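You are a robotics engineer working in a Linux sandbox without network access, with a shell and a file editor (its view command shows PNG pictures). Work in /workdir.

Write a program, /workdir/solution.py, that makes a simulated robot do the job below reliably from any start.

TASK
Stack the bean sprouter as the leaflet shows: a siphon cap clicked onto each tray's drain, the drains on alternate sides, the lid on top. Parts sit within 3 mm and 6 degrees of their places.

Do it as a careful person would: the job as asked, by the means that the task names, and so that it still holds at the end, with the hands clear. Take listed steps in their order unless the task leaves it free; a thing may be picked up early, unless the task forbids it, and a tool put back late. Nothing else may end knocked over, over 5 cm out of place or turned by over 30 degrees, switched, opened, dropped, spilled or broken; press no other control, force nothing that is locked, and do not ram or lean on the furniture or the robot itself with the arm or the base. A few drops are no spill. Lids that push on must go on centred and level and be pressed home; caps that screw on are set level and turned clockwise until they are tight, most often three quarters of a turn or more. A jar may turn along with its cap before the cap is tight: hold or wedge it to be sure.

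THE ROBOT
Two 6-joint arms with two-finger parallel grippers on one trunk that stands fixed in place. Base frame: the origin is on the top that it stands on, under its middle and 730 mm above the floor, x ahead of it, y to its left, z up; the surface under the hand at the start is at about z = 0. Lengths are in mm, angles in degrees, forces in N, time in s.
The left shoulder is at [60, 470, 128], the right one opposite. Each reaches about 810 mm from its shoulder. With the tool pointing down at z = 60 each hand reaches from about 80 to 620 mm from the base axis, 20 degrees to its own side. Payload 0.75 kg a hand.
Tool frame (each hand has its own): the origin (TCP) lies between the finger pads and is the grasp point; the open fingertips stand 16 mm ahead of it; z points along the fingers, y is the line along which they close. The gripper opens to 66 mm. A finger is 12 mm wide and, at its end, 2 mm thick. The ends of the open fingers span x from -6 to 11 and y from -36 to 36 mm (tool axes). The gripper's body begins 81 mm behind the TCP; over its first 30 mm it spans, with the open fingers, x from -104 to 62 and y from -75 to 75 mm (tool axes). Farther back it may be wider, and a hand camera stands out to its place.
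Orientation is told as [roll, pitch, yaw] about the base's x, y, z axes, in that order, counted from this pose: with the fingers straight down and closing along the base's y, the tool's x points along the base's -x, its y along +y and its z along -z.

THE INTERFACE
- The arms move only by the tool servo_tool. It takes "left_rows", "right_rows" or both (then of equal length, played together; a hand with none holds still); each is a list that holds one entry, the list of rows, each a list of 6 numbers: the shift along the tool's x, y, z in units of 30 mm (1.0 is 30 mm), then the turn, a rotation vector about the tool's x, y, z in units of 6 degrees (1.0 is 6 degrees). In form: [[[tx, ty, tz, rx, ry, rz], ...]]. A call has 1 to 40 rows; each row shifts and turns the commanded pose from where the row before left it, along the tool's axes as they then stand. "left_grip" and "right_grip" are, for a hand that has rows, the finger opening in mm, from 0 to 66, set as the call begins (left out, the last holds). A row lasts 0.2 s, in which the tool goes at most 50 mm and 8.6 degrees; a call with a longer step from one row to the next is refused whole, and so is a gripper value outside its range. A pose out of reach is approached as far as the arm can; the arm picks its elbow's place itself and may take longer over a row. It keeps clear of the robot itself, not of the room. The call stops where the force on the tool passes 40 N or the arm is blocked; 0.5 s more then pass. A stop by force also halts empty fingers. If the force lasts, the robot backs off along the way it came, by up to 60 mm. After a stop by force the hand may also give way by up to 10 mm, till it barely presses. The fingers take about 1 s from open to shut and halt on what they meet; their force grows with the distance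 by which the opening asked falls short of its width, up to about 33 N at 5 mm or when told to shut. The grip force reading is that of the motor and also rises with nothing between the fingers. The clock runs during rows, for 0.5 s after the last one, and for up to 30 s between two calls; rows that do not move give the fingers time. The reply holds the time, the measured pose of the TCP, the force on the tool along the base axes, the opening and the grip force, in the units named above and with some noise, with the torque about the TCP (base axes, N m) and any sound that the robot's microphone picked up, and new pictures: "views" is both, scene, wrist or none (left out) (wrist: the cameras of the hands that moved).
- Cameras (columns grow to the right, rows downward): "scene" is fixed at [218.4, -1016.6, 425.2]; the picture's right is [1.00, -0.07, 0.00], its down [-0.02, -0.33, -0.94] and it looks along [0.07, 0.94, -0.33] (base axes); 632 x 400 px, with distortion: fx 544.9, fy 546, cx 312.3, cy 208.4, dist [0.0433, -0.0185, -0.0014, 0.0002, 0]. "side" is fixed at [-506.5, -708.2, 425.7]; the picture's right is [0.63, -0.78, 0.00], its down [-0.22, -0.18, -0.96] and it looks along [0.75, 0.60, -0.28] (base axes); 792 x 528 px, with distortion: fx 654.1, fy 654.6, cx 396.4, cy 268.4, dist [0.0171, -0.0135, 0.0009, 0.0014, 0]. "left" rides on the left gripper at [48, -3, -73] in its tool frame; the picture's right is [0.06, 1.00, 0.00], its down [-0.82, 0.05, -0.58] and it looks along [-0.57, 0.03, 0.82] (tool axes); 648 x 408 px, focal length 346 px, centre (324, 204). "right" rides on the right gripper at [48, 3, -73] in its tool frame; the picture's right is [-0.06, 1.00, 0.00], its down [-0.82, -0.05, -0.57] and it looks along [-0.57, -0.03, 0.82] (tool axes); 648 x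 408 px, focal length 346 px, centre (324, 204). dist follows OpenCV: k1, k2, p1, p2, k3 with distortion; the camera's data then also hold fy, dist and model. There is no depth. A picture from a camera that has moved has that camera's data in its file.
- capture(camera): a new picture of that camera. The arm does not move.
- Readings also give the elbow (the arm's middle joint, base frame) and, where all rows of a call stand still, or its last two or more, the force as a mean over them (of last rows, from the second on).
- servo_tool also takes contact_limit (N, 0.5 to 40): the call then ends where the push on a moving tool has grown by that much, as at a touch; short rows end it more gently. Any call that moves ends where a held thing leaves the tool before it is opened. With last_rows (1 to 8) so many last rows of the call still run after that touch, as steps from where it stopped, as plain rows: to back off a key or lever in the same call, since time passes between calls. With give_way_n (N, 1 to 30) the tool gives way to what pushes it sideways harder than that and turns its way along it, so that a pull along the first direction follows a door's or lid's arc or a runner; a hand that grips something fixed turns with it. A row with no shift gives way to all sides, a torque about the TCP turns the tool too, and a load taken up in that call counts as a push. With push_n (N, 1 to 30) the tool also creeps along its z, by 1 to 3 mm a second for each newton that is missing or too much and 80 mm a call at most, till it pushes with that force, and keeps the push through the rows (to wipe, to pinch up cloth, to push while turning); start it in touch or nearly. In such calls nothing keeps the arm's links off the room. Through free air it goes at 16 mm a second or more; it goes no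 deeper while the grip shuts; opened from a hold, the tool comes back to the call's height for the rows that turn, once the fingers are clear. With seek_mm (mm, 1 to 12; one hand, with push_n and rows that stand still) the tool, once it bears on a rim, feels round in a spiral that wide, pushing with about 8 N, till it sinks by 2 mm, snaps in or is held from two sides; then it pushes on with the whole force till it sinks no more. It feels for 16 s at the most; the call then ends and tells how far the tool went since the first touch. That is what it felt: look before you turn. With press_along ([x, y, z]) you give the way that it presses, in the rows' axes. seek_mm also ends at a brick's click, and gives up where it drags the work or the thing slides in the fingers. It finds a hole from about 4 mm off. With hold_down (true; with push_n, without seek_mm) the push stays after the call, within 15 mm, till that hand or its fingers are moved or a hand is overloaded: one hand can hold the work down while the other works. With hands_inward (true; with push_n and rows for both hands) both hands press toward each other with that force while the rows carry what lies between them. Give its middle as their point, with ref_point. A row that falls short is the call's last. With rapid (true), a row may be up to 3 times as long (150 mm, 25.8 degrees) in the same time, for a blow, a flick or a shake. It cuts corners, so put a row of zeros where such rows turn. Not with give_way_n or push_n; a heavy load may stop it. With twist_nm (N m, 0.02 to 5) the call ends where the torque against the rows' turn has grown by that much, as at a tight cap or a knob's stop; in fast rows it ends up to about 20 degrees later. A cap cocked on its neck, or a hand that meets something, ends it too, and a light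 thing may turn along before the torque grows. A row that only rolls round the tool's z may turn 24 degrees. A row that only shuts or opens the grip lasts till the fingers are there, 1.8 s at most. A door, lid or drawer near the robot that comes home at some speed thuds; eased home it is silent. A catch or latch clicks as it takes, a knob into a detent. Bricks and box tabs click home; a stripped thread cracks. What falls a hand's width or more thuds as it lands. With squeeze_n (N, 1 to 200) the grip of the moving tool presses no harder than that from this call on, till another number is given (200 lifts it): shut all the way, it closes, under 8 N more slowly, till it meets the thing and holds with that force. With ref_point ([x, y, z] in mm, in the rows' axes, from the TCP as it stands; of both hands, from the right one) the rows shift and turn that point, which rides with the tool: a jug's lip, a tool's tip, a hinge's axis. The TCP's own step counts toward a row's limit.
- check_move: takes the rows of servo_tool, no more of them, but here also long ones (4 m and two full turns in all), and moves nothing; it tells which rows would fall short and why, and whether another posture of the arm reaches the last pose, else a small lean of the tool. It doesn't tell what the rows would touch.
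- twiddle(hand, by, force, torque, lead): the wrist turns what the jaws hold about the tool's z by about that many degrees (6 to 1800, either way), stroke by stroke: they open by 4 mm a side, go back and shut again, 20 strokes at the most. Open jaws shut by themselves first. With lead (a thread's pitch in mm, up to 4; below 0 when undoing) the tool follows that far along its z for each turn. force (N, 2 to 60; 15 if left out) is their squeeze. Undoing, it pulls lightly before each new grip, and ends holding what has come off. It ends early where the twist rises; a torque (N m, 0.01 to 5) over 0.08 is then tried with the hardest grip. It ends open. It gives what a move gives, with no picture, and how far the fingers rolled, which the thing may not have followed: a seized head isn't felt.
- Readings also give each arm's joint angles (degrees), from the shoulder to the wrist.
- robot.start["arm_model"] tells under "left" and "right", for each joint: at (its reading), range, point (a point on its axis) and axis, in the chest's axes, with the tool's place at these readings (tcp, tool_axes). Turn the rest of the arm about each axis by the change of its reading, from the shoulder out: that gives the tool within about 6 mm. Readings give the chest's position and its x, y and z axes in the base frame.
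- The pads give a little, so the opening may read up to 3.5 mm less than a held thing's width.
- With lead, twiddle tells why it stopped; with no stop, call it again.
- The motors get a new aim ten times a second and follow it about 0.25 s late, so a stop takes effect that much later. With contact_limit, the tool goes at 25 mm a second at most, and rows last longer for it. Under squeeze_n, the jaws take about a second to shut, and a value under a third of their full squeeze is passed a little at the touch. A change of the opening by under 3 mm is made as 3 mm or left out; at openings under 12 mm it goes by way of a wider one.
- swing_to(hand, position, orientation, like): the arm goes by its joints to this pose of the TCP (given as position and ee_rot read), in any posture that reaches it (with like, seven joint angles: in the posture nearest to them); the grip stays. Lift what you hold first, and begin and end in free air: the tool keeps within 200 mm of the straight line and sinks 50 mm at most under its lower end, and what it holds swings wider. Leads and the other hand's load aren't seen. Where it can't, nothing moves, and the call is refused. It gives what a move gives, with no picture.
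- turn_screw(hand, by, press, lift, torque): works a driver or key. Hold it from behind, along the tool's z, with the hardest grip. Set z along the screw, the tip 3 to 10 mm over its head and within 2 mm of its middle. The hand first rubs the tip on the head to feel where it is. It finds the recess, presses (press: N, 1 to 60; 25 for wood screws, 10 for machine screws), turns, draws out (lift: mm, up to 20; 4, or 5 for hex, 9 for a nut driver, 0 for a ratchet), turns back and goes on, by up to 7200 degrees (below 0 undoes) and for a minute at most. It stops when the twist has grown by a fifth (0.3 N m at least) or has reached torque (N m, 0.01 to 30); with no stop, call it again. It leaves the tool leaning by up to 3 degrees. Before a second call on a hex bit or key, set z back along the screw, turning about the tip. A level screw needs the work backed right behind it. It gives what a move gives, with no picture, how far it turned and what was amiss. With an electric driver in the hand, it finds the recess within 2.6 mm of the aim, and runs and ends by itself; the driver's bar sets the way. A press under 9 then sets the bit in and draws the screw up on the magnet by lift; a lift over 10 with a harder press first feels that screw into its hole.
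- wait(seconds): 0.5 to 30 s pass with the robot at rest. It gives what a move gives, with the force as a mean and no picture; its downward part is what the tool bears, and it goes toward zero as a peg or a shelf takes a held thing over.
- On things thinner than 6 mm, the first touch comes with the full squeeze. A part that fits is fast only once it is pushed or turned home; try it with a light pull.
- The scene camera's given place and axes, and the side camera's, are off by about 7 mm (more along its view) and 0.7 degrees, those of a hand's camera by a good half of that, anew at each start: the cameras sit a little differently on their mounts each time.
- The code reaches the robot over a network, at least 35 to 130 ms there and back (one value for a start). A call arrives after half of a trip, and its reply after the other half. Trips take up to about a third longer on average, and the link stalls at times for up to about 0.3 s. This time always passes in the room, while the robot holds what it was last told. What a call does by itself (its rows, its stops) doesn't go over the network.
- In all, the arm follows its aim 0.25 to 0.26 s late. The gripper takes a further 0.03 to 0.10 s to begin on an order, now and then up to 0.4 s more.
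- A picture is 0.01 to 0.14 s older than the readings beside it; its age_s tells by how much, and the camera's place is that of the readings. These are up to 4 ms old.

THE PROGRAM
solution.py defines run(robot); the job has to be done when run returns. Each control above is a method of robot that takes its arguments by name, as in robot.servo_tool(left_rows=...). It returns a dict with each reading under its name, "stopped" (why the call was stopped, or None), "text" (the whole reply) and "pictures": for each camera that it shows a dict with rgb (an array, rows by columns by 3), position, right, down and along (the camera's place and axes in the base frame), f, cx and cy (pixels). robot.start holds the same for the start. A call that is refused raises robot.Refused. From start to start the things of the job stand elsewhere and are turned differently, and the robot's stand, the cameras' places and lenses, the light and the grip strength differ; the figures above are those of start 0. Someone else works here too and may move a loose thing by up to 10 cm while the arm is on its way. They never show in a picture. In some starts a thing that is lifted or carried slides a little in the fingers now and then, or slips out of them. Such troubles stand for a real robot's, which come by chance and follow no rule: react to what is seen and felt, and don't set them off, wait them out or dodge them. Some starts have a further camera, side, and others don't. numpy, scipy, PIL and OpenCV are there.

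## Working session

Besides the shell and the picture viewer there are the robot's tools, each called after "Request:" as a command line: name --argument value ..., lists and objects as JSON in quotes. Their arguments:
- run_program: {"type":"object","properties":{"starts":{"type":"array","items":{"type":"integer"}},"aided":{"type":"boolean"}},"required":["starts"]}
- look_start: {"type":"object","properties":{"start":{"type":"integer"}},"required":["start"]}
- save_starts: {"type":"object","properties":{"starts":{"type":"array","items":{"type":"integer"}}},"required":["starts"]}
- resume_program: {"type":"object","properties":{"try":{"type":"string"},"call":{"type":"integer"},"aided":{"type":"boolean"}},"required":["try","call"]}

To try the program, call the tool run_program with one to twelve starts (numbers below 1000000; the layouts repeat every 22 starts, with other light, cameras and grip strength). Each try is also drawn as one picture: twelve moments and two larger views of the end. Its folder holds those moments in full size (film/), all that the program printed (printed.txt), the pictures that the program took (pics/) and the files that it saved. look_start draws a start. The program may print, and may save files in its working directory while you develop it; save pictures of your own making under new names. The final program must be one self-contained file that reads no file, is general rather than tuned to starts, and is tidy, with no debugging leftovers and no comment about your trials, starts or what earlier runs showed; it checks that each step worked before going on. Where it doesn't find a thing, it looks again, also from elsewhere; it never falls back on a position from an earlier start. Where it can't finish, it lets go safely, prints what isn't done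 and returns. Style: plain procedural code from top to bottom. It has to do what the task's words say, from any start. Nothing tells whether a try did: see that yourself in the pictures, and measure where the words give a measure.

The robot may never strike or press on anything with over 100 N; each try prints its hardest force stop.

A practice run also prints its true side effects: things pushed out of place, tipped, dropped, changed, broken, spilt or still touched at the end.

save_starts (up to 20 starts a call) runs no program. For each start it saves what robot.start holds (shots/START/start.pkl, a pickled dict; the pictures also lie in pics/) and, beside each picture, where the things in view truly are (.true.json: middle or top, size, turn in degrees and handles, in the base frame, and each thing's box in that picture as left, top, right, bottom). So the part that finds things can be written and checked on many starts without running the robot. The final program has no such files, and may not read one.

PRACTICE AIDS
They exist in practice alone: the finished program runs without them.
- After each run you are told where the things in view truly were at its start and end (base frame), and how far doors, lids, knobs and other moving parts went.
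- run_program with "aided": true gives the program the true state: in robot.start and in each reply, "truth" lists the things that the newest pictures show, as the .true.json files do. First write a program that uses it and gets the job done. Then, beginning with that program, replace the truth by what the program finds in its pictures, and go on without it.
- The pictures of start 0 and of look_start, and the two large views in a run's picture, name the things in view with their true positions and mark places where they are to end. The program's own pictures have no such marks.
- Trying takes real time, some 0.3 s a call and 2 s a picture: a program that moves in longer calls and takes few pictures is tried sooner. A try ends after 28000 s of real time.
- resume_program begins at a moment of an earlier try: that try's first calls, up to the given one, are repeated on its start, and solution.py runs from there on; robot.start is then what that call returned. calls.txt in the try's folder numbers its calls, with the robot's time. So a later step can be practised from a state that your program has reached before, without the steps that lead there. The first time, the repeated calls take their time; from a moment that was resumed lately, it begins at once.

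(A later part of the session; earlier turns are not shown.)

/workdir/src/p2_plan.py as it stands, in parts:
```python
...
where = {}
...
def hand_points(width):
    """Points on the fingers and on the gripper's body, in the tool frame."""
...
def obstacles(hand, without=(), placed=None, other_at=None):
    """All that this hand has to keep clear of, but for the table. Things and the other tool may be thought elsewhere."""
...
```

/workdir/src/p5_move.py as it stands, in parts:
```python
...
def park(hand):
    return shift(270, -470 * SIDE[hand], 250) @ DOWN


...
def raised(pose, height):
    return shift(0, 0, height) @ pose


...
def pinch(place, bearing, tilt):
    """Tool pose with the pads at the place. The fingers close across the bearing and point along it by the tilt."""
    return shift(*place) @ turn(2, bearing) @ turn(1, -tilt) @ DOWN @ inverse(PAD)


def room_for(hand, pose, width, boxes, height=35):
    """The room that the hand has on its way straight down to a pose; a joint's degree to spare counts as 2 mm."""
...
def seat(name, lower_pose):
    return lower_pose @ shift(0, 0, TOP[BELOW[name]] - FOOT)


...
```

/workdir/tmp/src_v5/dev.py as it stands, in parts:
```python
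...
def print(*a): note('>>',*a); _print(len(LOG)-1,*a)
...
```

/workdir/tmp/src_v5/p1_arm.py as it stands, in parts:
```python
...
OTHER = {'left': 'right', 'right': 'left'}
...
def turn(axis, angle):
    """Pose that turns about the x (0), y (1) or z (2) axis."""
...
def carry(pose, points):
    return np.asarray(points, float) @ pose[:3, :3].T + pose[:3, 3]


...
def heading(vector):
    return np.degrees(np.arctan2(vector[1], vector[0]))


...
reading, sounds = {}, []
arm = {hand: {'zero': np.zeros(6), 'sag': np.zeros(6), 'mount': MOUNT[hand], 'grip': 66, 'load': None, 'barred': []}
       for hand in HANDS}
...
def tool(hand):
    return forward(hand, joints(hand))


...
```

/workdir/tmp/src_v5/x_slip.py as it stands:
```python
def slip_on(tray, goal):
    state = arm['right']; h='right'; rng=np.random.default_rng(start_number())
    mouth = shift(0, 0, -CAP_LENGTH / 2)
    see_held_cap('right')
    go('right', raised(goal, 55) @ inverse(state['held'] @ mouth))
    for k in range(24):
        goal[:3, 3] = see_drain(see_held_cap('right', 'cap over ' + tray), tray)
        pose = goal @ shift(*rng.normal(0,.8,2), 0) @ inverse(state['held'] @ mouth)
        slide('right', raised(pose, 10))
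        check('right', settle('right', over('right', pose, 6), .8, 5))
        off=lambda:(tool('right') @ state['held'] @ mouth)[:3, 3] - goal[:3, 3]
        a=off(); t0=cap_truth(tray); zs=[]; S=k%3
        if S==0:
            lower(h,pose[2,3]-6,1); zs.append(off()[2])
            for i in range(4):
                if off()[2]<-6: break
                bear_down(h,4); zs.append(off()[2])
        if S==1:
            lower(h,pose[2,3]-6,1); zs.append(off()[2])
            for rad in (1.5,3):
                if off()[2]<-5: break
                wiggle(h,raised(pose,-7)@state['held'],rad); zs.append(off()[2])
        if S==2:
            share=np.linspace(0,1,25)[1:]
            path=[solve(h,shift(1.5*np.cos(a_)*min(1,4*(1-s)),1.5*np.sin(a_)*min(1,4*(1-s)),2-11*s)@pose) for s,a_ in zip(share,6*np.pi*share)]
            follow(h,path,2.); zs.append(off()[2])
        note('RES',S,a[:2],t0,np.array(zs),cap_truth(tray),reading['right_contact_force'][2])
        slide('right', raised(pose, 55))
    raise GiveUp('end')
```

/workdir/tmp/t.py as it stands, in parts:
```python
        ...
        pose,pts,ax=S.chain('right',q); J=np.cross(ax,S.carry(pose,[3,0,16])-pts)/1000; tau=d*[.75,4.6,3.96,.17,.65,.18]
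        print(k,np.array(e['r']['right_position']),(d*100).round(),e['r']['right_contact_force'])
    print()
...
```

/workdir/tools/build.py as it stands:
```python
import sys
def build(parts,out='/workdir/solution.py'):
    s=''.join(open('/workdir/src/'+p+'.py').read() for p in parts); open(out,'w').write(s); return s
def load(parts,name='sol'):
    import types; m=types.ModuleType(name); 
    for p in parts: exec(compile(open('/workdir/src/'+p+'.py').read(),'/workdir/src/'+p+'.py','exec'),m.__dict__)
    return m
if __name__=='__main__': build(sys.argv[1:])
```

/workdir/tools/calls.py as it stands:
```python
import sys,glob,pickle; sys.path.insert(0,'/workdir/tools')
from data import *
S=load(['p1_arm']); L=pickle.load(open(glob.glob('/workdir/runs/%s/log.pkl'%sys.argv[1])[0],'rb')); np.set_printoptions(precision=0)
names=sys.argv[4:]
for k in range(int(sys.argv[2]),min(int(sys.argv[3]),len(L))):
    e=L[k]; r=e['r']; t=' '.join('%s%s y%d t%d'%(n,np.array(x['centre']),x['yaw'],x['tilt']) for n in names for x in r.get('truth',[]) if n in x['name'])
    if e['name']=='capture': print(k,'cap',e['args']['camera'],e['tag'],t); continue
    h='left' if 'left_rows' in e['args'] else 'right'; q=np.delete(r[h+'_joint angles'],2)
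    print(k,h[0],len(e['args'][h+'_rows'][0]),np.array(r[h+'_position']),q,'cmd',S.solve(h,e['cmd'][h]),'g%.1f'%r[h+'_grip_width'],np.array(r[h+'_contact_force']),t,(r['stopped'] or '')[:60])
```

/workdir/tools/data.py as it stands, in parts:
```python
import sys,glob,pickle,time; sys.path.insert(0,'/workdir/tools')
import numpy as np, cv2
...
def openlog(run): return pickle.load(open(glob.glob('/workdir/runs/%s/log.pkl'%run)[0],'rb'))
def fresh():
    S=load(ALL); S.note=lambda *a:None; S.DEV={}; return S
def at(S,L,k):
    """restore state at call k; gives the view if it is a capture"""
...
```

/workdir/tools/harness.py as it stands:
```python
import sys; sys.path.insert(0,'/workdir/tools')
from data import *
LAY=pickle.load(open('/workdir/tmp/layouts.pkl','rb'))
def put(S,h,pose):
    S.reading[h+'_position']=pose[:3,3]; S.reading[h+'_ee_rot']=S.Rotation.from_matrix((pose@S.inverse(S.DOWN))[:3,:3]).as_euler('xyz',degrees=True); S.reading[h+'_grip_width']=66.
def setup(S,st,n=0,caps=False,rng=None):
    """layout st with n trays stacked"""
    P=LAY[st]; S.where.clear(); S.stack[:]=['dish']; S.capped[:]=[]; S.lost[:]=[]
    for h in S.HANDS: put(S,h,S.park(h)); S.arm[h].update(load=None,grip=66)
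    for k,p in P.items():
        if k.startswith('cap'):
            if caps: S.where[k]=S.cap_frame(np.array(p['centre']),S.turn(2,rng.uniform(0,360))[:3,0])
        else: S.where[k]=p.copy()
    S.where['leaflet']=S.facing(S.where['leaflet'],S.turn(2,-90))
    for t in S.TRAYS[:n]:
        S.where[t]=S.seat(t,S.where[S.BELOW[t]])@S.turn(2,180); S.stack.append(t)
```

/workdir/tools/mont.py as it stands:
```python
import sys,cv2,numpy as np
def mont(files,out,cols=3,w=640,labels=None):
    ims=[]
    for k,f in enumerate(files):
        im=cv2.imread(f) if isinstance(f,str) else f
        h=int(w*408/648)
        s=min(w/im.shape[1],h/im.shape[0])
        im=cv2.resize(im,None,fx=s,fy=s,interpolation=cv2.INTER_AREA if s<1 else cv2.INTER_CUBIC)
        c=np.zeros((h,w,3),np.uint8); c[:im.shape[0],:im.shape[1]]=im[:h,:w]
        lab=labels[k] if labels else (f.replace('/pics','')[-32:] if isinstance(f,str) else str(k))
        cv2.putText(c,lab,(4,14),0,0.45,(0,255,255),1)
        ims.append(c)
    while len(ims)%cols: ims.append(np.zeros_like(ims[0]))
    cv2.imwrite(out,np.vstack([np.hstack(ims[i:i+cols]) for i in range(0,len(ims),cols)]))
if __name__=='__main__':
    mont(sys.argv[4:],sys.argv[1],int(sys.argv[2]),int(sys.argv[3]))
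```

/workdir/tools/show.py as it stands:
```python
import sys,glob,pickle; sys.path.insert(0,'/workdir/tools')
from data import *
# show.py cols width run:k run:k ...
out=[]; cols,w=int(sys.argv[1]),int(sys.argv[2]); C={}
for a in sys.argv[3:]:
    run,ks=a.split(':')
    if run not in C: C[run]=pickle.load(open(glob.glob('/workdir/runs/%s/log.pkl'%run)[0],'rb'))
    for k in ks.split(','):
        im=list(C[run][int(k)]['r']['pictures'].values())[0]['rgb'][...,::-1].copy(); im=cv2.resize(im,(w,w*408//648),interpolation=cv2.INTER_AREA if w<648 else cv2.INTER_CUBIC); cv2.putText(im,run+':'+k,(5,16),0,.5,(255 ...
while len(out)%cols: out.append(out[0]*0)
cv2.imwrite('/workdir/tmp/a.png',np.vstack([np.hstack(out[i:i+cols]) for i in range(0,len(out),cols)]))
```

```bash
cd /workdir && python3 tools/calls.py 032_start47 352 374; grep -n "" runs/032_start47/notes.txt | tail -75 | cut -c1-220
```

```text
352 r 40 [ 190. -370.   53.] [ 41. -13. 142.  -3.  67. -17.] cmd [ 40. -14. 143.  -3.  67. -17.] g43.9 [ 9.  9. -2.]  
353 cap right  
354 r 2 [ 190. -372.   43.] [ 40. -12. 144.  -3.  65. -18.] cmd [ 40. -11. 144.  -4.  65. -18.] g43.9 [0. 2. 8.]  
355 r 2 [ 191. -372.   41.] [ 40. -11. 144.  -3.  65. -18.] cmd [ 40. -11. 144.  -4.  65. -17.] g43.9 [-1.  0.  8.]  
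356 r 2 [ 193. -372.   40.] [ 40. -11. 144.  -4.  64. -18.] cmd [ 40. -12. 144.  -4.  64. -17.] g43.9 [ 8.  7. -3.]  
357 r 5 [ 194. -371.   22.] [ 40.  -8. 145.  -4.  59. -17.] cmd [ 40.  -7. 146.  -4.  59. -16.] g43.9 [1. 1. 8.]  
358 r 2 [ 193. -372.   20.] [ 40.  -8. 145.  -4.  59. -17.] cmd [ 40.  -7. 146.  -4.  59. -16.] g43.9 [ 2. -0.  8.]  
359 r 5 [ 192. -372.   19.] [ 41.  -8. 146.  -4.  59. -16.] cmd [ 40.  -7. 146.  -4.  59. -16.] g17.2 [0. 0. 8.]  
360 r 7 [ 191. -370.   43.] [ 41. -12. 144.  -4.  65. -17.] cmd [ 41. -13. 143.  -4.  66. -17.] g17.2 [  1.   2. -11.]  
361 r 21 [ 215. -353.   50.] [ 22. -12. 142.  16.  62.  44.] cmd [ 22. -12. 142.  16.  62.  45.] g17.2 [-1.  1. -8.]  
362 cap right put 
363 r 7 [ 221. -352.   25.] [ 21.  -7. 144.  18.  55.  40.] cmd [ 21.  -7. 144.  18.  55.  40.] g17.2 [1. 2. 7.]  
364 r 5 [ 218. -354.   20.] [ 21.  -5. 144.  18.  55.  39.] cmd [ 21.  -4. 144.  18.  55.  40.] g17.2 [-4. -4. 18.]  
365 r 5 [ 218. -354.   19.] [ 21.  -5. 144.  19.  55.  39.] cmd [ 21.  -4. 144.  18.  55.  40.] g17.2 [-3. -4. 26.]  
366 r 5 [ 215. -359.   20.] [ 21.  -6. 144.  17.  56.  39.] cmd [ 21.  -4. 144.  18.  55.  40.] g22.4 [-5. -3.  2.]  stopped in row 1 (right hand): the force on the tool passed 
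367 r 8 [ 215. -358.   51.] [ 20. -10. 141.  16.  65.  42.] cmd [ 20. -12. 141.  16.  65.  42.] g22.1 [  1.   0. -12.]  
368 r 5 [ 215. -358.   51.] [ 21. -10. 141.  16.  65.  42.] cmd [ 20. -12. 141.  16.  65.  42.] g44.2 [-2. -1. -0.]  
369 r 40 [ 219. -349.   89.] [   8.    2.  131.   29.   88. -152.] cmd [   8.    7.  133.   29.   82. -156.] g44.2 [-10.   0.  -1.]  
370 r 6 [ 220. -349.   60.] [   8.    6.  133.   30.   82. -156.] cmd [   8.    7.  133.   29.   82. -156.] g44.2 [2. 1. 7.]  
371 cap right  
372 r 2 [ 217. -350.   51.] [   8.    8.  134.   30.   81. -157.] cmd [   8.    8.  134.   29.   81. -157.] g44.2 [1. 2. 7.]  
373 r 2 [ 217. -353.   49.] [   7.    8.  134.   29.   81. -157.] cmd [   7.    7.  134.   29.   81. -157.] g44.2 [10.  3. -6.]  
65:257 above cap [-0.3 -1.4 -0.4] axis 1 'vote 1.21' 0.87
66:265 grip cap2 16.5 [ 0.3 1.3 -1.3]
67:269 in hand 0 [-0.9 -1. 0.7 0.5 3.5 0.1] 0.57 0.27
68:277 above cap [ 3.8 -3.2 1.4] axis 0 'vote 1.40' 0.87
69:284 grip cap2 16.8 [ 0.4 -0. 0.6]
70:286 in hand 0 [-0.5 -0.1 -0.3 0.2 -0.2 -0.1] 0.96 0.44
71:286 spin 11 10
72:288 edge 2.1
73:288 tray [-1.5 1.8 0.7 -0.3 -0. 0.2] 0.95 0.53
74:288 hole [0.3 0.1 0. ]
75:296 aim [0.4 0.2 6.7] T[ 0.9 -0.7 6.5] t1
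76:299 low [ -1.6 -1.5 -12. ] T[ 0.9 -0.7 -12.5] t3
77:305 tray [ 1.8 1. 0.5 -0.3 -0.2 -0.5] 0.99 0.41
78:305 hole None
79:305 on drain left 1.0 T[ 0.1 -0. -14.5] t0
80:312 !! snap
81:312 pressed 2 [-0.4 1.7 -5.1] {'' 'snap'} [-5.1 6.3 11.1] None T[ 0.1 -0. -15.5] t2
82:313 == stack the orange tray
83:317 look orange [ 1.3 1.5 0.6 -0.3 -0.8 -0.3] 0.98 0.98 2.1
84:317 plan right 18 [ 0. -53.5 35. ] 0
85:320 above [-1.2 1. 0.9 0.6 0.5 0.2] 0.98 0.38
86:326 grip orange 2.3 [-0.5 0.5 0.5]
87:328 ref [-1.6 0.1 -2.4 -0. 0. 0.1] 0.84 0.84
88:330 part [-0.8 0.2 29.8 -0.8 0.5 -0.1] 0.74 'gap 31.2'
89:334 part [ 2.2 -1.9 13.2 0.6 -0.1 -0. ] 0.84 'gap 13.9'
90:337 part [ 0.4 -0.5 10.9 0.1 0.3 -0.1] 0.79 'gap 11.4'
91:339 part [ 0.3 -1.7 4. -0.9 -0.2 0.1] 0.77 'gap 5.1'
92:342 part [ 0.1 0.8 1.2 0.1 -0.3 0.1] 0.85 'gap 1.7'
93:345 part [ 0.2 -0.4 0.2 -0.4 -0.4 0.2] 0.84 'gap 1.1'
94:345 == click a cap into the orange tray
95:350 inspect cap1 [ 198.6 -374.2 9.6] [0.3 0.4 2.5 0.8 1.9 0. ] vote 0.71 0.98
96:353 above cap [ 1.6 -0.4 0.1] axis 1 'vote -0.00' 0.67
97:359 grip cap1 17.2 [0.1 1.1 0.1]
98:362 in hand 0 [-1.5 1. -1.1 0.8 -1.7 0.1] 0.93 0.48
99:366 !! stopped in row 1 right hand: the force on the tool passed its limit at 60 N the reading
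100:371 above cap [-1.2 -3.4 -0.3] axis 3 'vote 1.46' 0.96
101:376 grip cap1 16.8 [-0.3 -0.2 0.4]
102:380 in hand 0 [-1.2 0.4 0.4 -0.2 1.2 -0. ] 0.56 0.26
103:388 above cap [ 3.1 -3.3 1.2] axis 2 'vote 0.89' 0.89
104:394 grip cap1 16.8 [ 0.1 -0.8 0.5]
105:396 in hand 0 [-0.7 -0.8 0. -0.4 1.1 0.1] 0.96 0.48
106:396 spin 11 1
107:398 edge 1.6
108:398 tray [ 0.2 0.5 0.5 0.2 -0.2 -0.1] 0.88 0.5
109:398 hole [ 0.2 -0.1 0. ]
110:403 aim [-0.3 -0.5 4.7] T[ 0.1 -0.3 4.5] t2
111:406 low [ -0.5 -1.4 -10.5] T[ 0.1 -1.3 -10.5] t2
112:410 tray [ 0.3 0.3 0.9 0.2 -0.3 -0.1] 0.88 0.51
113:410 hole None
114:410 on drain right 1.0 T[ -0.9 -0.3 -14.5] t0
115:417 !! snap
116:417 pressed 3 [ 0.3 0.2 -4.1] {'' 'snap'} [-9.0 -13.8 11.0] None T[ 0.1 -0.3 -15.5] t2
117:418 == put the lid on
118:422 look lid [-1.4 -0. -0. 0.1 -0. 0. ] 1.0 0.94 0.7
119:422 plan right 21 [ 0. 0. 20.] 10
120:425 above [-1.2 -0.7 -0.2 -0.1 0.2 -0.1] 0.99 0.44
121:431 grip lid 15.2 [ 0.8 -0.7 0.7]
122:433 ref [-0.5 1. -1.4 0. -0. 0. ] 0.87 0.87
123:435 part [-2.7 -4.8 29.9 -0.1 0.8 -1.3] 0.5 'gap 31.0'
124:439 part [-0.3 0.2 16.8 -1.2 -0. 0.4] 0.52 'gap 17.9'
125:443 part [-0.5 0.4 14. -0.3 -0.2 -0. ] 0.5 'gap 14.6'
126:445 part [ 0.4 -1. 2.5 0.2 0.2 0. ] 0.55 'gap 2.9'
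127:448 part [ 0. 1.7 0.8 -0.3 0.2 0.1] 0.55 'gap 1.4'
128:449 base [[308.9 9.3] 0.43 [310.1 11. ] 0.35] T[303. 6.] -1:-1 -2:-2 -2:-4 -1:-4 z174
129:451 part [-0.1 1.9 0.8 -0.3 0.2 0.1] 0.55 'gap 1.3'
130:471 base [[309.3 9.6] 0.43 [310.1 11.1] 0.36] T[303. 6.] -1:-1 0:-1 1:-2 1:-2 z174
131:471 part [ 1. -1.3 0.3 -0.3 0.2 -0.1] 0.55 'gap 0.9'
132:471 off [ 1.1 -2.1 -1. ]
133:473 part [ 1.3 -2.1 0.7 -0.4 0.1 -0. ] 0.55 'gap 1.4'
134:487 base [[309.4 9.6] 0.41 [310.2 11. ] 0.37] T[303. 6.] -1:-1 0:-1 0:-1 -1:0 z174
135:487 part [ 3.2 -0.5 0.4 -0.3 0.3 -0.3] 0.52 'gap 2.2'
136:487 off [-0.5 -0.3 -1. ]
137:490 part [ 3.2 -0.6 0.3 -0.3 0.3 -0.2] 0.68 'gap 2.2'
138:490 == clear the hands
139:493 >> The sprouter is stacked.
```

```bash
cd /workdir && cat > tmp/q.py <<'E'
import sys; sys.path.insert(0,'/workdir/tools')
from data import *
S=fresh(); L=openlog('032_start47')
for k in (363,364,365,366,367):
    r=L[k]['r']; print(k,r['text'][:900].replace('\n',' | ') if k==366 else '', r['right_position'],r['right_ee_rot'],r['right_contact_force'],r['right_wrist_torque'])
for k in (362,):
    for t in L[k]['r'].get('truth',[]): print(t)
v=at(S,L,362)
for k in (363,364,365,366):
    S.reading.update(L[k]['r']); S.arm['right'].update(L[k]['arm']['right'])
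    T=S.tool('right'); P=S.carry(T,S.hand_points(17)); P2=S.carry(T,S.hand_points(35)); print(k,'low finger',P[:-len(S.BODY_POINTS),2].min(),P2[:-len(S.BODY_POINTS),2].min(),'body',P[-len(S.BODY_POINTS):,2].min(), 'cap',(T@L[364]['arm']['right']['held'])[:3,2:].T)
E
python3 tmp/q.py; python3 tools/show.py 2 640 032_start47:353,362,371,380
```

```text
363  [220.9, -351.9, 25.0] [1.1, 18.3, -30.3] [0.9, 2.2, 6.9] [-0.15, 0.37, 0.12]
364  [217.8, -354.0, 19.5] [-0.2, 19.4, -31.0] [-4.2, -3.8, 18.5] [0.06, -0.38, -0.15]
365  [217.8, -354.0, 19.4] [0.0, 19.5, -30.9] [-2.7, -4.2, 26.0] [-0.11, 0.09, 0.1]
366 clock: 839.4 | left_position: [267.9, 464.3, 248.7] | left_ee_rot: [-1.8, -1.1, -2.6] | left_contact_force: [4.0, 1.1, 1.8] | left_mean force: [2.08, 0.47, 0.35] | left_wrist_torque: [-0.08, 0.23, -0.04] | left_grip_width: 66.0 | left_grip_force: 0.1 | left_joint angles: [-0.2, -29.2, 0.0, 113.6, 1.8, 94.6, -2.6] | left_elbow: [-34.1, 469.8, 418.9] | right_position: [214.7, -358.6, 19.8] | right_ee_rot: [-1.2, 19.6, -30.6] | right_contact_force: [-5.0, -3.1, 1.5] | right_mean force: [-4.3, -6.35, 28.51] | right_wrist_torque: [-0.09, 0.21, 0.15] | right_grip_width: 22.4 | right_grip_force: 0.0 | right_joint angles: [20.7, -5.6, 0.0, 144.0, 17.4, 56.4, 39.4] | right_elbow: [88.0, -459.1, 432.1] | right joints allow a turn about the tool's z of: [130.0, -210.0] | chest position: [-0.0, 0.0, 128.1] | chest axes: [[1.0, 0.0001, 0.0], [-0.0001, 1.0, 0.0], [0.0, 0.0, 1.0]] | stops so far: 1, the hardest at 60 N | stopped in row 1 (right ha [214.7, -358.6, 19.8] [-1.2, 19.6, -30.6] [-5.0, -3.1, 1.5] [-0.09, 0.21, 0.15]
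367  [215.0, -358.0, 51.2] [-1.5, 20.3, -30.6] [1.3, 0.4, -11.7] [0.15, -0.4, -0.14]
{'name': 'sprouter drip dish', 'centre': [302.0, 7.0, 23.0], 'size': [150.0, 110.0, 45.0], 'yaw': -68.0, 'tilt': 0, 'foot_top_z': [0.0, 45.0]}
{'name': 'green sprouting tray', 'centre': [302.0, 5.0, 62.0], 'size': [150.0, 110.0, 46.0], 'yaw': -68.0, 'tilt': 0, 'foot_top_z': [39.0, 85.0]}
{'name': 'yellow sprouting tray', 'centre': [303.0, 5.0, 102.0], 'size': [150.0, 110.0, 46.0], 'yaw': 112.0, 'tilt': 0, 'foot_top_z': [79.0, 125.0]}
{'name': 'orange sprouting tray', 'centre': [304.0, 4.0, 142.0], 'size': [150.0, 110.0, 46.0], 'yaw': -68.0, 'tilt': 0, 'foot_top_z': [119.0, 165.0]}
{'name': 'vented sprouter lid', 'centre': [364.0, -416.0, 15.0], 'size': [150.0, 110.0, 30.0], 'yaw': 157.0, 'tilt': 0, 'foot_top_z': [0.0, 30.0]}
{'name': 'siphon cap', 'centre': [286.0, 46.0, 100.0], 'size': [18.0, 18.0, 23.0], 'yaw': 20.0, 'tilt': 0, 'foot_top_z': [88.0, 111.0]}
{'name': 'siphon cap', 'centre': [319.0, -36.0, 60.0], 'size': [18.0, 18.0, 23.0], 'yaw': 16.0, 'tilt': 0, 'foot_top_z': [48.0, 71.0]}
{'name': 'siphon cap', 'centre': [208.0, -350.0, 38.0], 'size': [18.0, 18.0, 23.0], 'yaw': -80.0, 'tilt': 90, 'foot_top_z': [29.0, 48.0]}
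{'name': 'peg rack', 'centre': [278.0, -278.0, 9.0], 'size': [40.0, 140.0, 17.0], 'yaw': -90.0, 'tilt': 0, 'foot_top_z': [0.0, 17.0]}
{'name': 'red plug', 'centre': [245.0, -670.0, 8.0], 'size': [15.0, 15.0, 70.0], 'yaw': -90.0, 'tilt': 90, 'foot_top_z': [0.0, 15.0]}
{'name': 'red lead', 'centre': [124.0, -710.0, 3.0], 'corners': [[81.0, -642.0, 2.0], [88.0, -784.0, 2.0], [212.0, -750.0, 7.0], [212.0, -670.0, 7.0]], 'top_z': 7.0}
{'name': 'red plug', 'centre': [245.0, -750.0, 8.0], 'size': [15.0, 15.0, 70.0], 'yaw': -90.0, 'tilt': 90, 'foot_top_z': [0.0, 15.0]}
363 low finger 7.7284450979619805 7.545828941014406 body 87.62929218470299 cap [[   0.87   -0.5     0.02]
 [ 223.62 -346.98   15.41]]
364 low finger 2.175995228856081 2.16724560081364 body 79.87064480212953 cap [[   0.86   -0.5     0.  ]
 [ 220.35 -349.26    9.76]]
365 low finger 2.0537981909464023 2.035016136737598 body 79.50527712709926 cap [[   0.86   -0.5     0.  ]
 [ 220.33 -349.28    9.66]]
366 low finger 2.262632175930511 2.101592208540062 body 79.28744264864801 cap [[   0.87   -0.49   -0.  ]
 [ 217.27 -354.18   10.04]]
```

View /workdir/tmp/a.png

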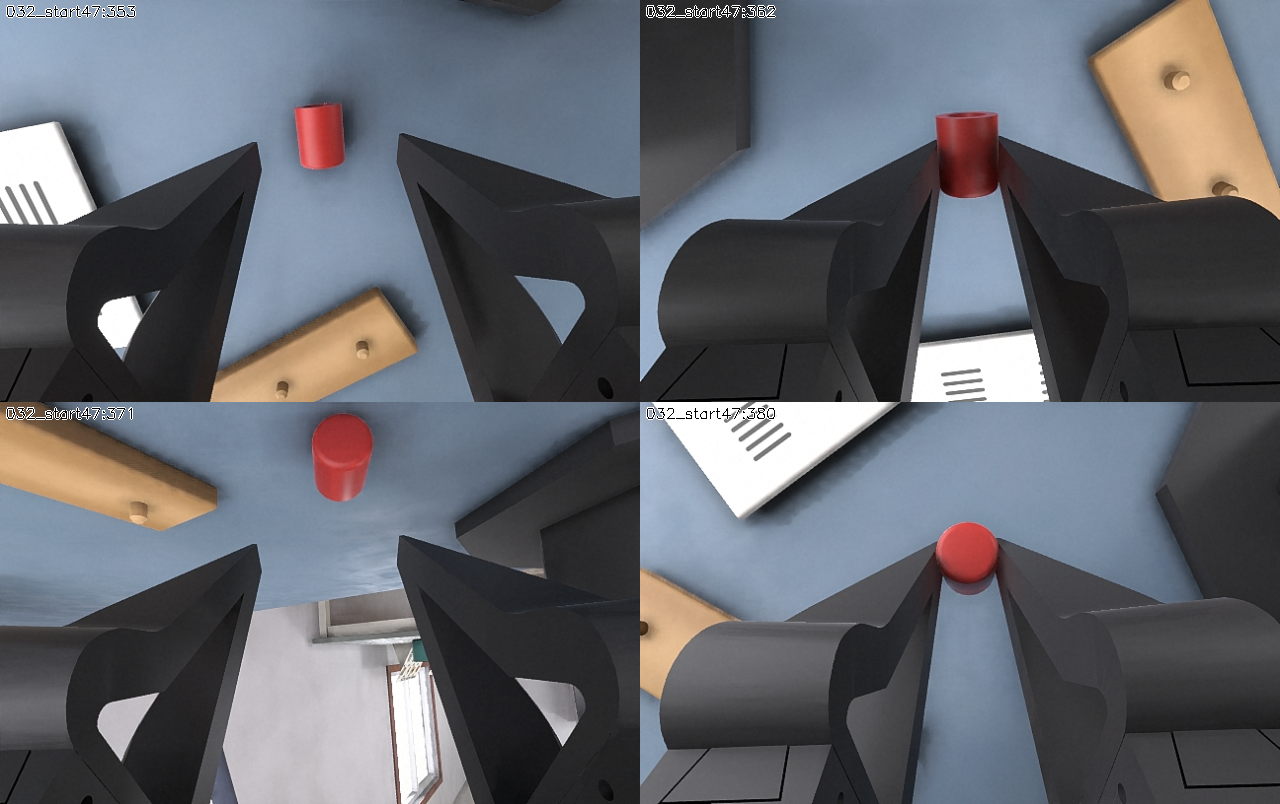

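```bash
cd /workdir && cp -r src tmp/src_v6 && cat > tmp/q.py <<'E'
import sys; sys.path.insert(0,'/workdir/tools')
from harness import *
S=fresh(); rng=np.random.default_rng(0)
for st in range(22):
    setup(S,st)
    d=S.where['dish']; out=[]
    for flip in (0,180):
        first=S.seat('green',d)@S.turn(2,flip)
        layers=[S.raised(first,40*k)@S.turn(2,180*k) for k in range(3)]
        o=[]
        for k in (1,2):
            dr=S.carry(layers[k],S.DRAIN); r=[]
            for h in S.HANDS:
                boxes=S.obstacles(h,S.TRAYS,other_at=S.park(S.OTHER[h]))
                r.append(max(S.room_for(h,S.pinch(dr+18*S.UP,b,0),0,boxes,55) for b in range(0,360,30)))
            o.append('%3.0f/%3.0f s%3.0f'%(*r,np.linalg.norm(dr[:2]-[60,-470])))
        out.append('  '.join(o))
    print(st,d[:2,3].round(),'%4.0f'%S.heading(d[:3,0]),' || '.join(out))
E
export OMP_NUM_THREADS=1; python3 tmp/q.py
```

```text
0 [234.  12.]  -96  67/ -1 s556   -1/ 47 s469 ||  30/ 63 s469   52/ -1 s556
1 [221.   3.]  165  43/ 52 s505   47/ 36 s499 ||  63/ 54 s499   12/ 33 s505
2 [245. -49.] -138  23/ 53 s501   -1/ 58 s419 ||  -1/ 73 s419   -1/ 35 s501
3 [296.   5.]  -71  61/ -1 s563   -1/ 36 s500 ||  -1/ 54 s500   45/ -1 s563
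4 [250.  29.]  -26  68/ 14 s540   21/ -1 s532 ||  48/ 29 s532   52/ -1 s540
5 [230. -21.]  -95  60/ 39 s524   -1/ 55 s437 ||  -1/ 70 s437   44/  5 s524
6 [200.  -8.]  -12  61/ 60 s481   11/ 41 s489 ||  42/ 58 s489   44/ 43 s481
7 [293.  -3.]  -92  58/ -1 s563   -1/ 43 s481 ||  -1/ 60 s481   41/ -1 s563
8 [294. -15.]  -91  54/ -1 s552   -1/ 46 s472 ||  -1/ 62 s472   36/ -1 s552
9 [267. -23.]    7  38/ 63 s470   -1/ 17 s518 ||  -1/ 45 s518    4/ 47 s470
10 [206.  13.] -119  67/ -1 s549   26/ 49 s461 ||  49/ 65 s461   52/ -1 s549
11 [194.  38.]   70  58/ 60 s481   58/ -1 s570 ||  73/ -1 s570   40/ 43 s481
12 [187. -32.]  -79  62/ 55 s497   -1/ 58 s417 ||  -1/ 73 s417   46/ 37 s497
13 [283.  -2.]   -1  53/ 53 s501   -1/ -1 s539 ||   8/ 18 s539   34/ 35 s501
14 [135.  14.]  -99  69/ 24 s535   33/ 52 s445 ||  52/ 54 s445   58/ -1 s535
15 [258.  10.]  -90  65/ -1 s561   -1/ 44 s478 ||  10/ 61 s478   49/ -1 s561
16 [213.  13.] -175  56/ 37 s526   46/ 39 s491 ||  62/ 57 s491   38/ -1 s526
17 [265.  11.] -110  62/ -1 s568   -1/ 44 s478 ||  22/ 61 s478   46/ -1 s568
18 [271.  28.]    3  62/ 40 s523   31/ -1 s562 ||  50/ -1 s562   45/  7 s523
19 [287.  12.]  172  19/ -1 s548   41/ 11 s521 ||  58/ 42 s521   -1/ -1 s548
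20 [180.  -5.]  176  52/ 57 s490   44/ 45 s474 ||  54/ 54 s474   33/ 40 s490
21 [172.  25.] -121  71/ -1 s550   39/ 48 s465 ||  57/ 64 s465   56/ -1 s550
```

```bash
cd /workdir && sed -n 288,322p src/p6_steps.py; head -32 runs/032_start47/notes.txt | cut -c1-200; python3 tools/calls.py 032_start47 66 82 green dish
```

```text
def wiggle(hand, goal, radius):
    """Takes the load round its goal in a spiral that dies away."""
    share = np.linspace(0, 1, 41)[1:]
    sizes = radius * np.minimum(1, np.minimum(4 * share, 2.2 * (1 - share)))
    path = [goal @ shift(size * np.cos(angle), size * np.sin(angle), 0) @ turn(2, .3 * size * np.sin(angle * 5 / 3))
            for size, angle in zip(sizes, 8 * np.pi * share)]
    check(hand, follow(hand, [solve(hand, pose @ inverse(arm[hand]['held'])) for pose in path], 2.))


def gap(goal, pose):
    """How far the highest corner stands above its seat, or the middle beside it."""
    off = inverse(goal) @ pose
    return max(carry(off, ring(75, 55, 5, 0, 2))[:, 2].max(), np.linalg.norm(off[:2, 3]) - 1)


def fit_part(view, name, guess):
    """The pose of a tray or the lid that may be tilted; None if the picture does not show it near the guess."""
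    if name == 'lid':
        fit = fit_lid(view, guess, (6, 6, 6, 3, 3, 3))
    else:
        fit = fit_outline(view, name, guess, (6, 6, 6, 3, 3, 3), (40, 24, 12, 6))
    note('  part', fit and (to_steps(inverse(DEV['goal']) @ fit['pose']), round(fit['match'], 2), 'gap %.1f' % gap(DEV['goal'], fit['pose'])))
    return fit['pose'] if fit and fit['match'] > .4 else None


def watch(hand):
    """The pose of this hand's load as the other hand's camera sees it."""
    state = arm[hand]
    pose = fit_part(look(OTHER[hand]), state['load'], tool(hand) @ state['held'])
    if pose is None or not holds(hand):
        raise Retry('the %s is not seen in the hand' % state['load'])
    state['held'] = inverse(tool(hand)) @ pose
    return pose

0 == find the parts
46 == stack the green tray
48 look green [ 0.7 -1. -0. 0. -0.1 -0.1] 0.73 0.73 2.4
48 plan left 24 [ 0. 53.5 35. ] 0
51 above [-1.6 -0.7 -0.2 0.4 0. 0. ] 0.95 0.26
57 grip green 2.3 [ 0.6 0.3 -0. ]
59 ref [-1.4 0.4 1.3 -0.1 0.1 -0.2] 0.99 0.99
61 part [-2.7 3.1 31.6 0.4 0.4 -0.5] 0.86 'gap 32.4'
65 part [-0.8 -0.3 10.3 0.2 -0.5 -0.1] 0.89 'gap 11.0'
67 part [ 1.2 0.1 11.3 0.3 -0.8 -0.1] 0.87 'gap 12.6'
69 part [ 0.7 -0. 6.8 0.1 -0.5 -0.2] 0.89 'gap 7.6'
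72 part [ 0.9 2. 2.3 1. -0.5 -0.1] 0.93 'gap 3.9'
76 part [ 3.1 1.2 3.5 0.4 -3. 0.3] 0.91 'gap 7.8'
81 part [ 4.8 3.2 4.5 0.1 -3. 0.2] 0.91 'gap 8.6'
81 >> Trying again: the green does not go into its seat.
93 look green [ 1.3 -1. 0.1 0. -0.4 0.9] 0.75 0.75 2.2
93 plan left 25 [ 0. 53.5 35. ] 0
96 above [-1.5 -0.8 -0.3 0.6 0.2 0. ] 0.92 0.26
103 grip green 2.3 [-0. 0.1 0.9]
105 ref [ 1.3 -5.9 -0. -0. 0.1 2.5] 1.0 1.0
107 part [-1.7 3.1 31.9 0.6 0.4 0.6] 0.91 'gap 32.9'
111 part [-1.9 -0.2 10.3 0.1 0.5 0.2] 0.91 'gap 11.1'
115 part [ 1.6 -0.2 12.6 0.2 -0.8 -0. ] 0.93 'gap 13.9'
117 part [ 1. -0.5 3. -0.1 0.1 -0.1] 0.92 'gap 3.2'
120 part [ 1.9 2.8 2.4 0. -0.5 0.2] 0.9 'gap 3.1'
123 part [ 1.5 3.1 1. 0.1 -0.3 0.3] 0.99 'gap 2.5'
123 == click a cap into the green tray
128 inspect cap0 [ 391. -165.4 9.2] [-1.6 0.4 -0.5 0.5 1.4 0. ] vote 0.86 0.98
132 above cap [-0.5 1.2 0.1] axis 1 'vote -0.01' 0.99
138 grip cap0 17.2 [-1.8 -0.1 2.3]
143 in hand 0 [-0.1 0. 0. 0.6 -2.7 0. ] 0.89 0.46
151 above cap [-1.1 -1.7 0.6] axis 2 'vote 1.78' 0.98
66 l 2 [346.  16.  98.] [ 57.  38.  57.   2.  83. -16.] cmd [-57.  38.  57.  -2.  83.  16.] g2.3 [-11.  17.  -6.] green[295.   4.  73.] y-71 t1 dish[296.   5.  23.] y-71 t0 
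67 cap right set green green[295.   4.  73.] y-71 t1 dish[296.   5.  23.] y-71 t0
68 l 5 [345.  16.  94.] [ 57.  39.  57.   2.  84. -16.] cmd [-57.  39.  57.  -2.  83.  16.] g2.3 [-10.  15.  -3.] green[295.   4.  69.] y-71 t0 dish[296.   5.  23.] y-71 t0 
69 cap right set green green[295.   4.  69.] y-71 t0 dish[296.   5.  23.] y-71 t0
70 l 40 [347.  16.  89.] [ 57.  40.  56.   2.  84. -16.] cmd [-57.  39.  57.  -2.  82.  15.] g2.3 [-13.  20.  -4.] green[296.   4.  64.] y-71 t1 dish[296.   5.  23.] y-71 t0 
71 l 31 [348.  16.  89.] [ 57.  39.  57.   2.  83. -16.] cmd [-57.  39.  57.  -2.  82.  15.] g2.3 [-4.  7.  2.] green[297.   4.  65.] y-71 t1 dish[296.   5.  23.] y-71 t0 
72 cap right set green green[297.   4.  64.] y-71 t1 dish[296.   5.  23.] y-71 t0
73 l 40 [350.  12.  91.] [ 57.  41.  54.   2.  85. -17.] cmd [-57.  39.  57.  -3.  83.  16.] g2.3 [-10.  16.  -1.] green[298.   1.  67.] y-72 t1 dish[298.   4.  23.] y-72 t0 
74 l 40 [346.  18.  89.] [ 57.  39.  58.   2.  83. -15.] cmd [-57.  39.  57.  -3.  83.  16.] g2.3 [-11.  21.  -4.] green[296.   5.  65.] y-70 t1 dish[297.   5.  23.] y-70 t0 
75 l 33 [348.  16.  90.] [ 57.  40.  57.   2.  83. -16.] cmd [-57.  39.  57.  -3.  83.  16.] g2.3 [-8. 15. -3.] green[297.   3.  66.] y-70 t2 dish[297.   5.  23.] y-70 t0 
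76 cap right set green green[297.   3.  66.] y-70 t2 dish[297.   5.  23.] y-70 t0
77 l 40 [347.  17.  88.] [ 57.  42.  54.   1.  87. -16.] cmd [-57.  42.  53.  -2.  87.  15.] g2.3 [ 18. -25.   1.] green[296.   6.  64.] y-70 t0 dish[297.   5.  23.] y-70 t0 
78 l 40 [342.  12.  90.] [ 58.  42.  52.   2.  88. -15.] cmd [-57.  42.  53.  -2.  87.  15.] g2.3 [-14.  22.  -5.] green[291.   0.  67.] y-71 t1 dish[300.   5.  23.] y-71 t0 
79 l 40 [347.  11.  90.] [ 58.  43.  50.   1.  89. -16.] cmd [-57.  42.  53.  -2.  87.  15.] g2.6 [-4. 10.  2.] green[295.   0.  68.] y-71 t3 dish[300.   7.  23.] y-69 t0 
80 l 32 [350.  14.  90.] [ 57.  42.  52.   1.  88. -15.] cmd [-57.  42.  53.  -2.  87.  15.] g2.3 [-5. 11. -3.] green[299.   2.  67.] y-70 t2 dish[300.   7.  23.] y-69 t0 
81 cap right set green green[299.   2.  67.] y-70 t2 dish[300.   7.  23.] y-69 t0
```

```bash
cd /workdir && for r in runs/03[012]_start*; do echo -n "$(basename $r): "; grep -E "gap|== (stack|put)" $r/notes.txt | awk '/==/{printf " | "; next} {g=$NF; gsub("\x27","",g); printf "%s ", g}'; echo; done
```

```text
030_start11: 40.4 9.5 14.4 3.8 0.2 0.3 1.5 1.1 
031_start26:  | 33.4 9.4 11.9 3.5 2.4 1.4  | 29.7 12.1 14.4 2.2 1.5  | 29.9 12.0 13.9 1.2 1.5  | 34.6 15.3 12.1 1.9 2.1 -0.7 -0.6 
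031_start35:  | 
031_start38:  | 29.8 9.3 12.5 4.7 2.1 1.2  | 30.2 10.1 10.2 4.0 1.8 1.7  | 28.7 14.8 13.3 2.8 2.4 2.2  | 36.8 11.0 12.2 3.7 1.6 2.1 2.2 2.4 
031_start39:  | 34.0 11.4 12.4 4.8 5.3 3.8 2.8  | 26.9 13.6 13.1 1.4 1.3  | 30.5 12.4 14.7 3.6 1.4 2.7  | 27.1 12.7 13.3 5.1 0.6 0.9 0.9 1.0 
031_start40:  | 33.0 8.7 12.2 3.8 1.8 1.3  | 41.1 10.7 13.8 3.7 2.2 2.1  | 30.0 13.3 14.3 2.0 1.6  | 24.4 12.5 14.0 4.3 1.3 1.5 1.5 1.6 
031_start41: 
031_start42:  | 31.5 11.9 13.1 4.4 3.9 2.7 2.7  | 34.4 10.4 12.0 3.2 3.5 1.5  | 30.6 12.3 14.3 0.7 1.6  | 34.0 11.4 12.0 0.6 0.4 0.3 0.2 1.6 1.8 
031_start43:  | 37.3 10.1 10.5 4.1 1.8 1.3  | 35.4 11.0 13.3 4.1 6.2 2.8 1.5  | 30.7 12.2 12.4 4.0 1.4 1.3  | 35.6 13.2 12.5 1.4 1.1 -0.1 0.0 
032_start35:  | 29.9 9.9 14.8 2.8 2.4 1.9  | 36.9 9.6 13.1 4.0 2.0 1.8  | 31.0 12.8 13.9 4.8 2.5 0.8 
032_start41:  | 32.5 9.5 11.8 2.9 1.8 1.2  | 26.9 11.7 12.1 3.6 1.8 1.8  | 31.3 12.7 15.4 6.1 1.3 1.3 
032_start44:  | 29.7 10.5 13.2 1.1 0.3  | 33.4 12.1 11.7 2.7 0.1 0.0  | 28.4 11.9 12.2 2.6 1.2 0.5  | 36.7 12.5 12.6 0.2 0.5 0.4 1.6 0.9 0.8 
032_start45:  | 33.0 10.5 12.2 3.4 1.8 1.3  | 36.0 10.6 14.0 3.8 4.1 2.6 2.2  | 30.7 11.5 13.0 1.3 0.8  | 36.7 11.7 14.6 2.1 1.9 1.1 1.0 
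032_start46:  | 32.4 10.9 14.5 3.3 2.2 2.4  | 35.1 11.4 12.2 4.9 6.4 2.0 1.6  | 30.1 12.3 14.5 3.3 1.9 1.1  | 27.8 13.0 14.4 0.6 0.9 0.3 0.2 
032_start47:  | 32.4 11.0 12.6 7.6 3.9 7.8 8.6 32.9 11.1 13.9 3.2 3.1 2.5  | 32.8 13.7 14.1 1.3 1.1  | 31.2 13.9 11.4 5.1 1.7 1.1  | 31.0 17.9 14.6 2.9 1.4 1.3 0.9 1.4 2.2 2.2 
032_start49:  | 32.5 12.3 11.7 3.8 2.5 1.7  | 32.2 8.1 13.2 3.4 1.2 1.0  | 31.6 13.1 15.0 3.4 1.5 1.2  | 30.8 11.2 14.4 3.0 1.4 2.2 1.3 1.2 
032_start53:  | 29.9 8.7 14.5 4.4 1.4 0.8  | 38.0 12.0 14.9 3.6 2.2 2.1  | 24.9 12.9 16.4 2.8 1.7 0.8  | 30.6 13.4 14.4 3.7 0.4 0.2 1.6 0.7 1.6 1.6 
032_start56:  | 24.0 12.9 14.6 1.3 0.6  | 28.9 10.6 12.2 5.3 2.0 0.9  | 30.8 15.9 10.6 4.0 1.0 1.0  | 31.2 12.4 13.4 1.8 1.6 2.6 2.8 
032_start59:  | 29.0 13.0 11.6 1.5 1.2  | 34.3 13.2 13.7 2.1 2.0  | 32.1 14.8 12.6 2.3 1.8 2.6  | 25.0 11.6 11.9 6.2 4.6 3.1 2.9 2.4 2.5 
032_start61:  | 33.3 13.1 10.9 6.2 1.9 1.9  | 31.5 12.3 13.8 2.9 1.6 1.3  | 26.6 11.9 11.8 3.6 1.3 0.5  | 33.8 12.1 13.5 3.6 1.6 1.7 1.4 1.5 2.9 3.0 
032_start65:  | 36.5 13.1 12.3 4.5 1.7 1.3  | 35.8 10.6 13.3 1.5 1.3  | 30.3 11.7 14.7 3.4 1.8 1.4  | 28.8 12.7 12.2 4.2 5.5 3.9 3.6 0.9 0.8 
```

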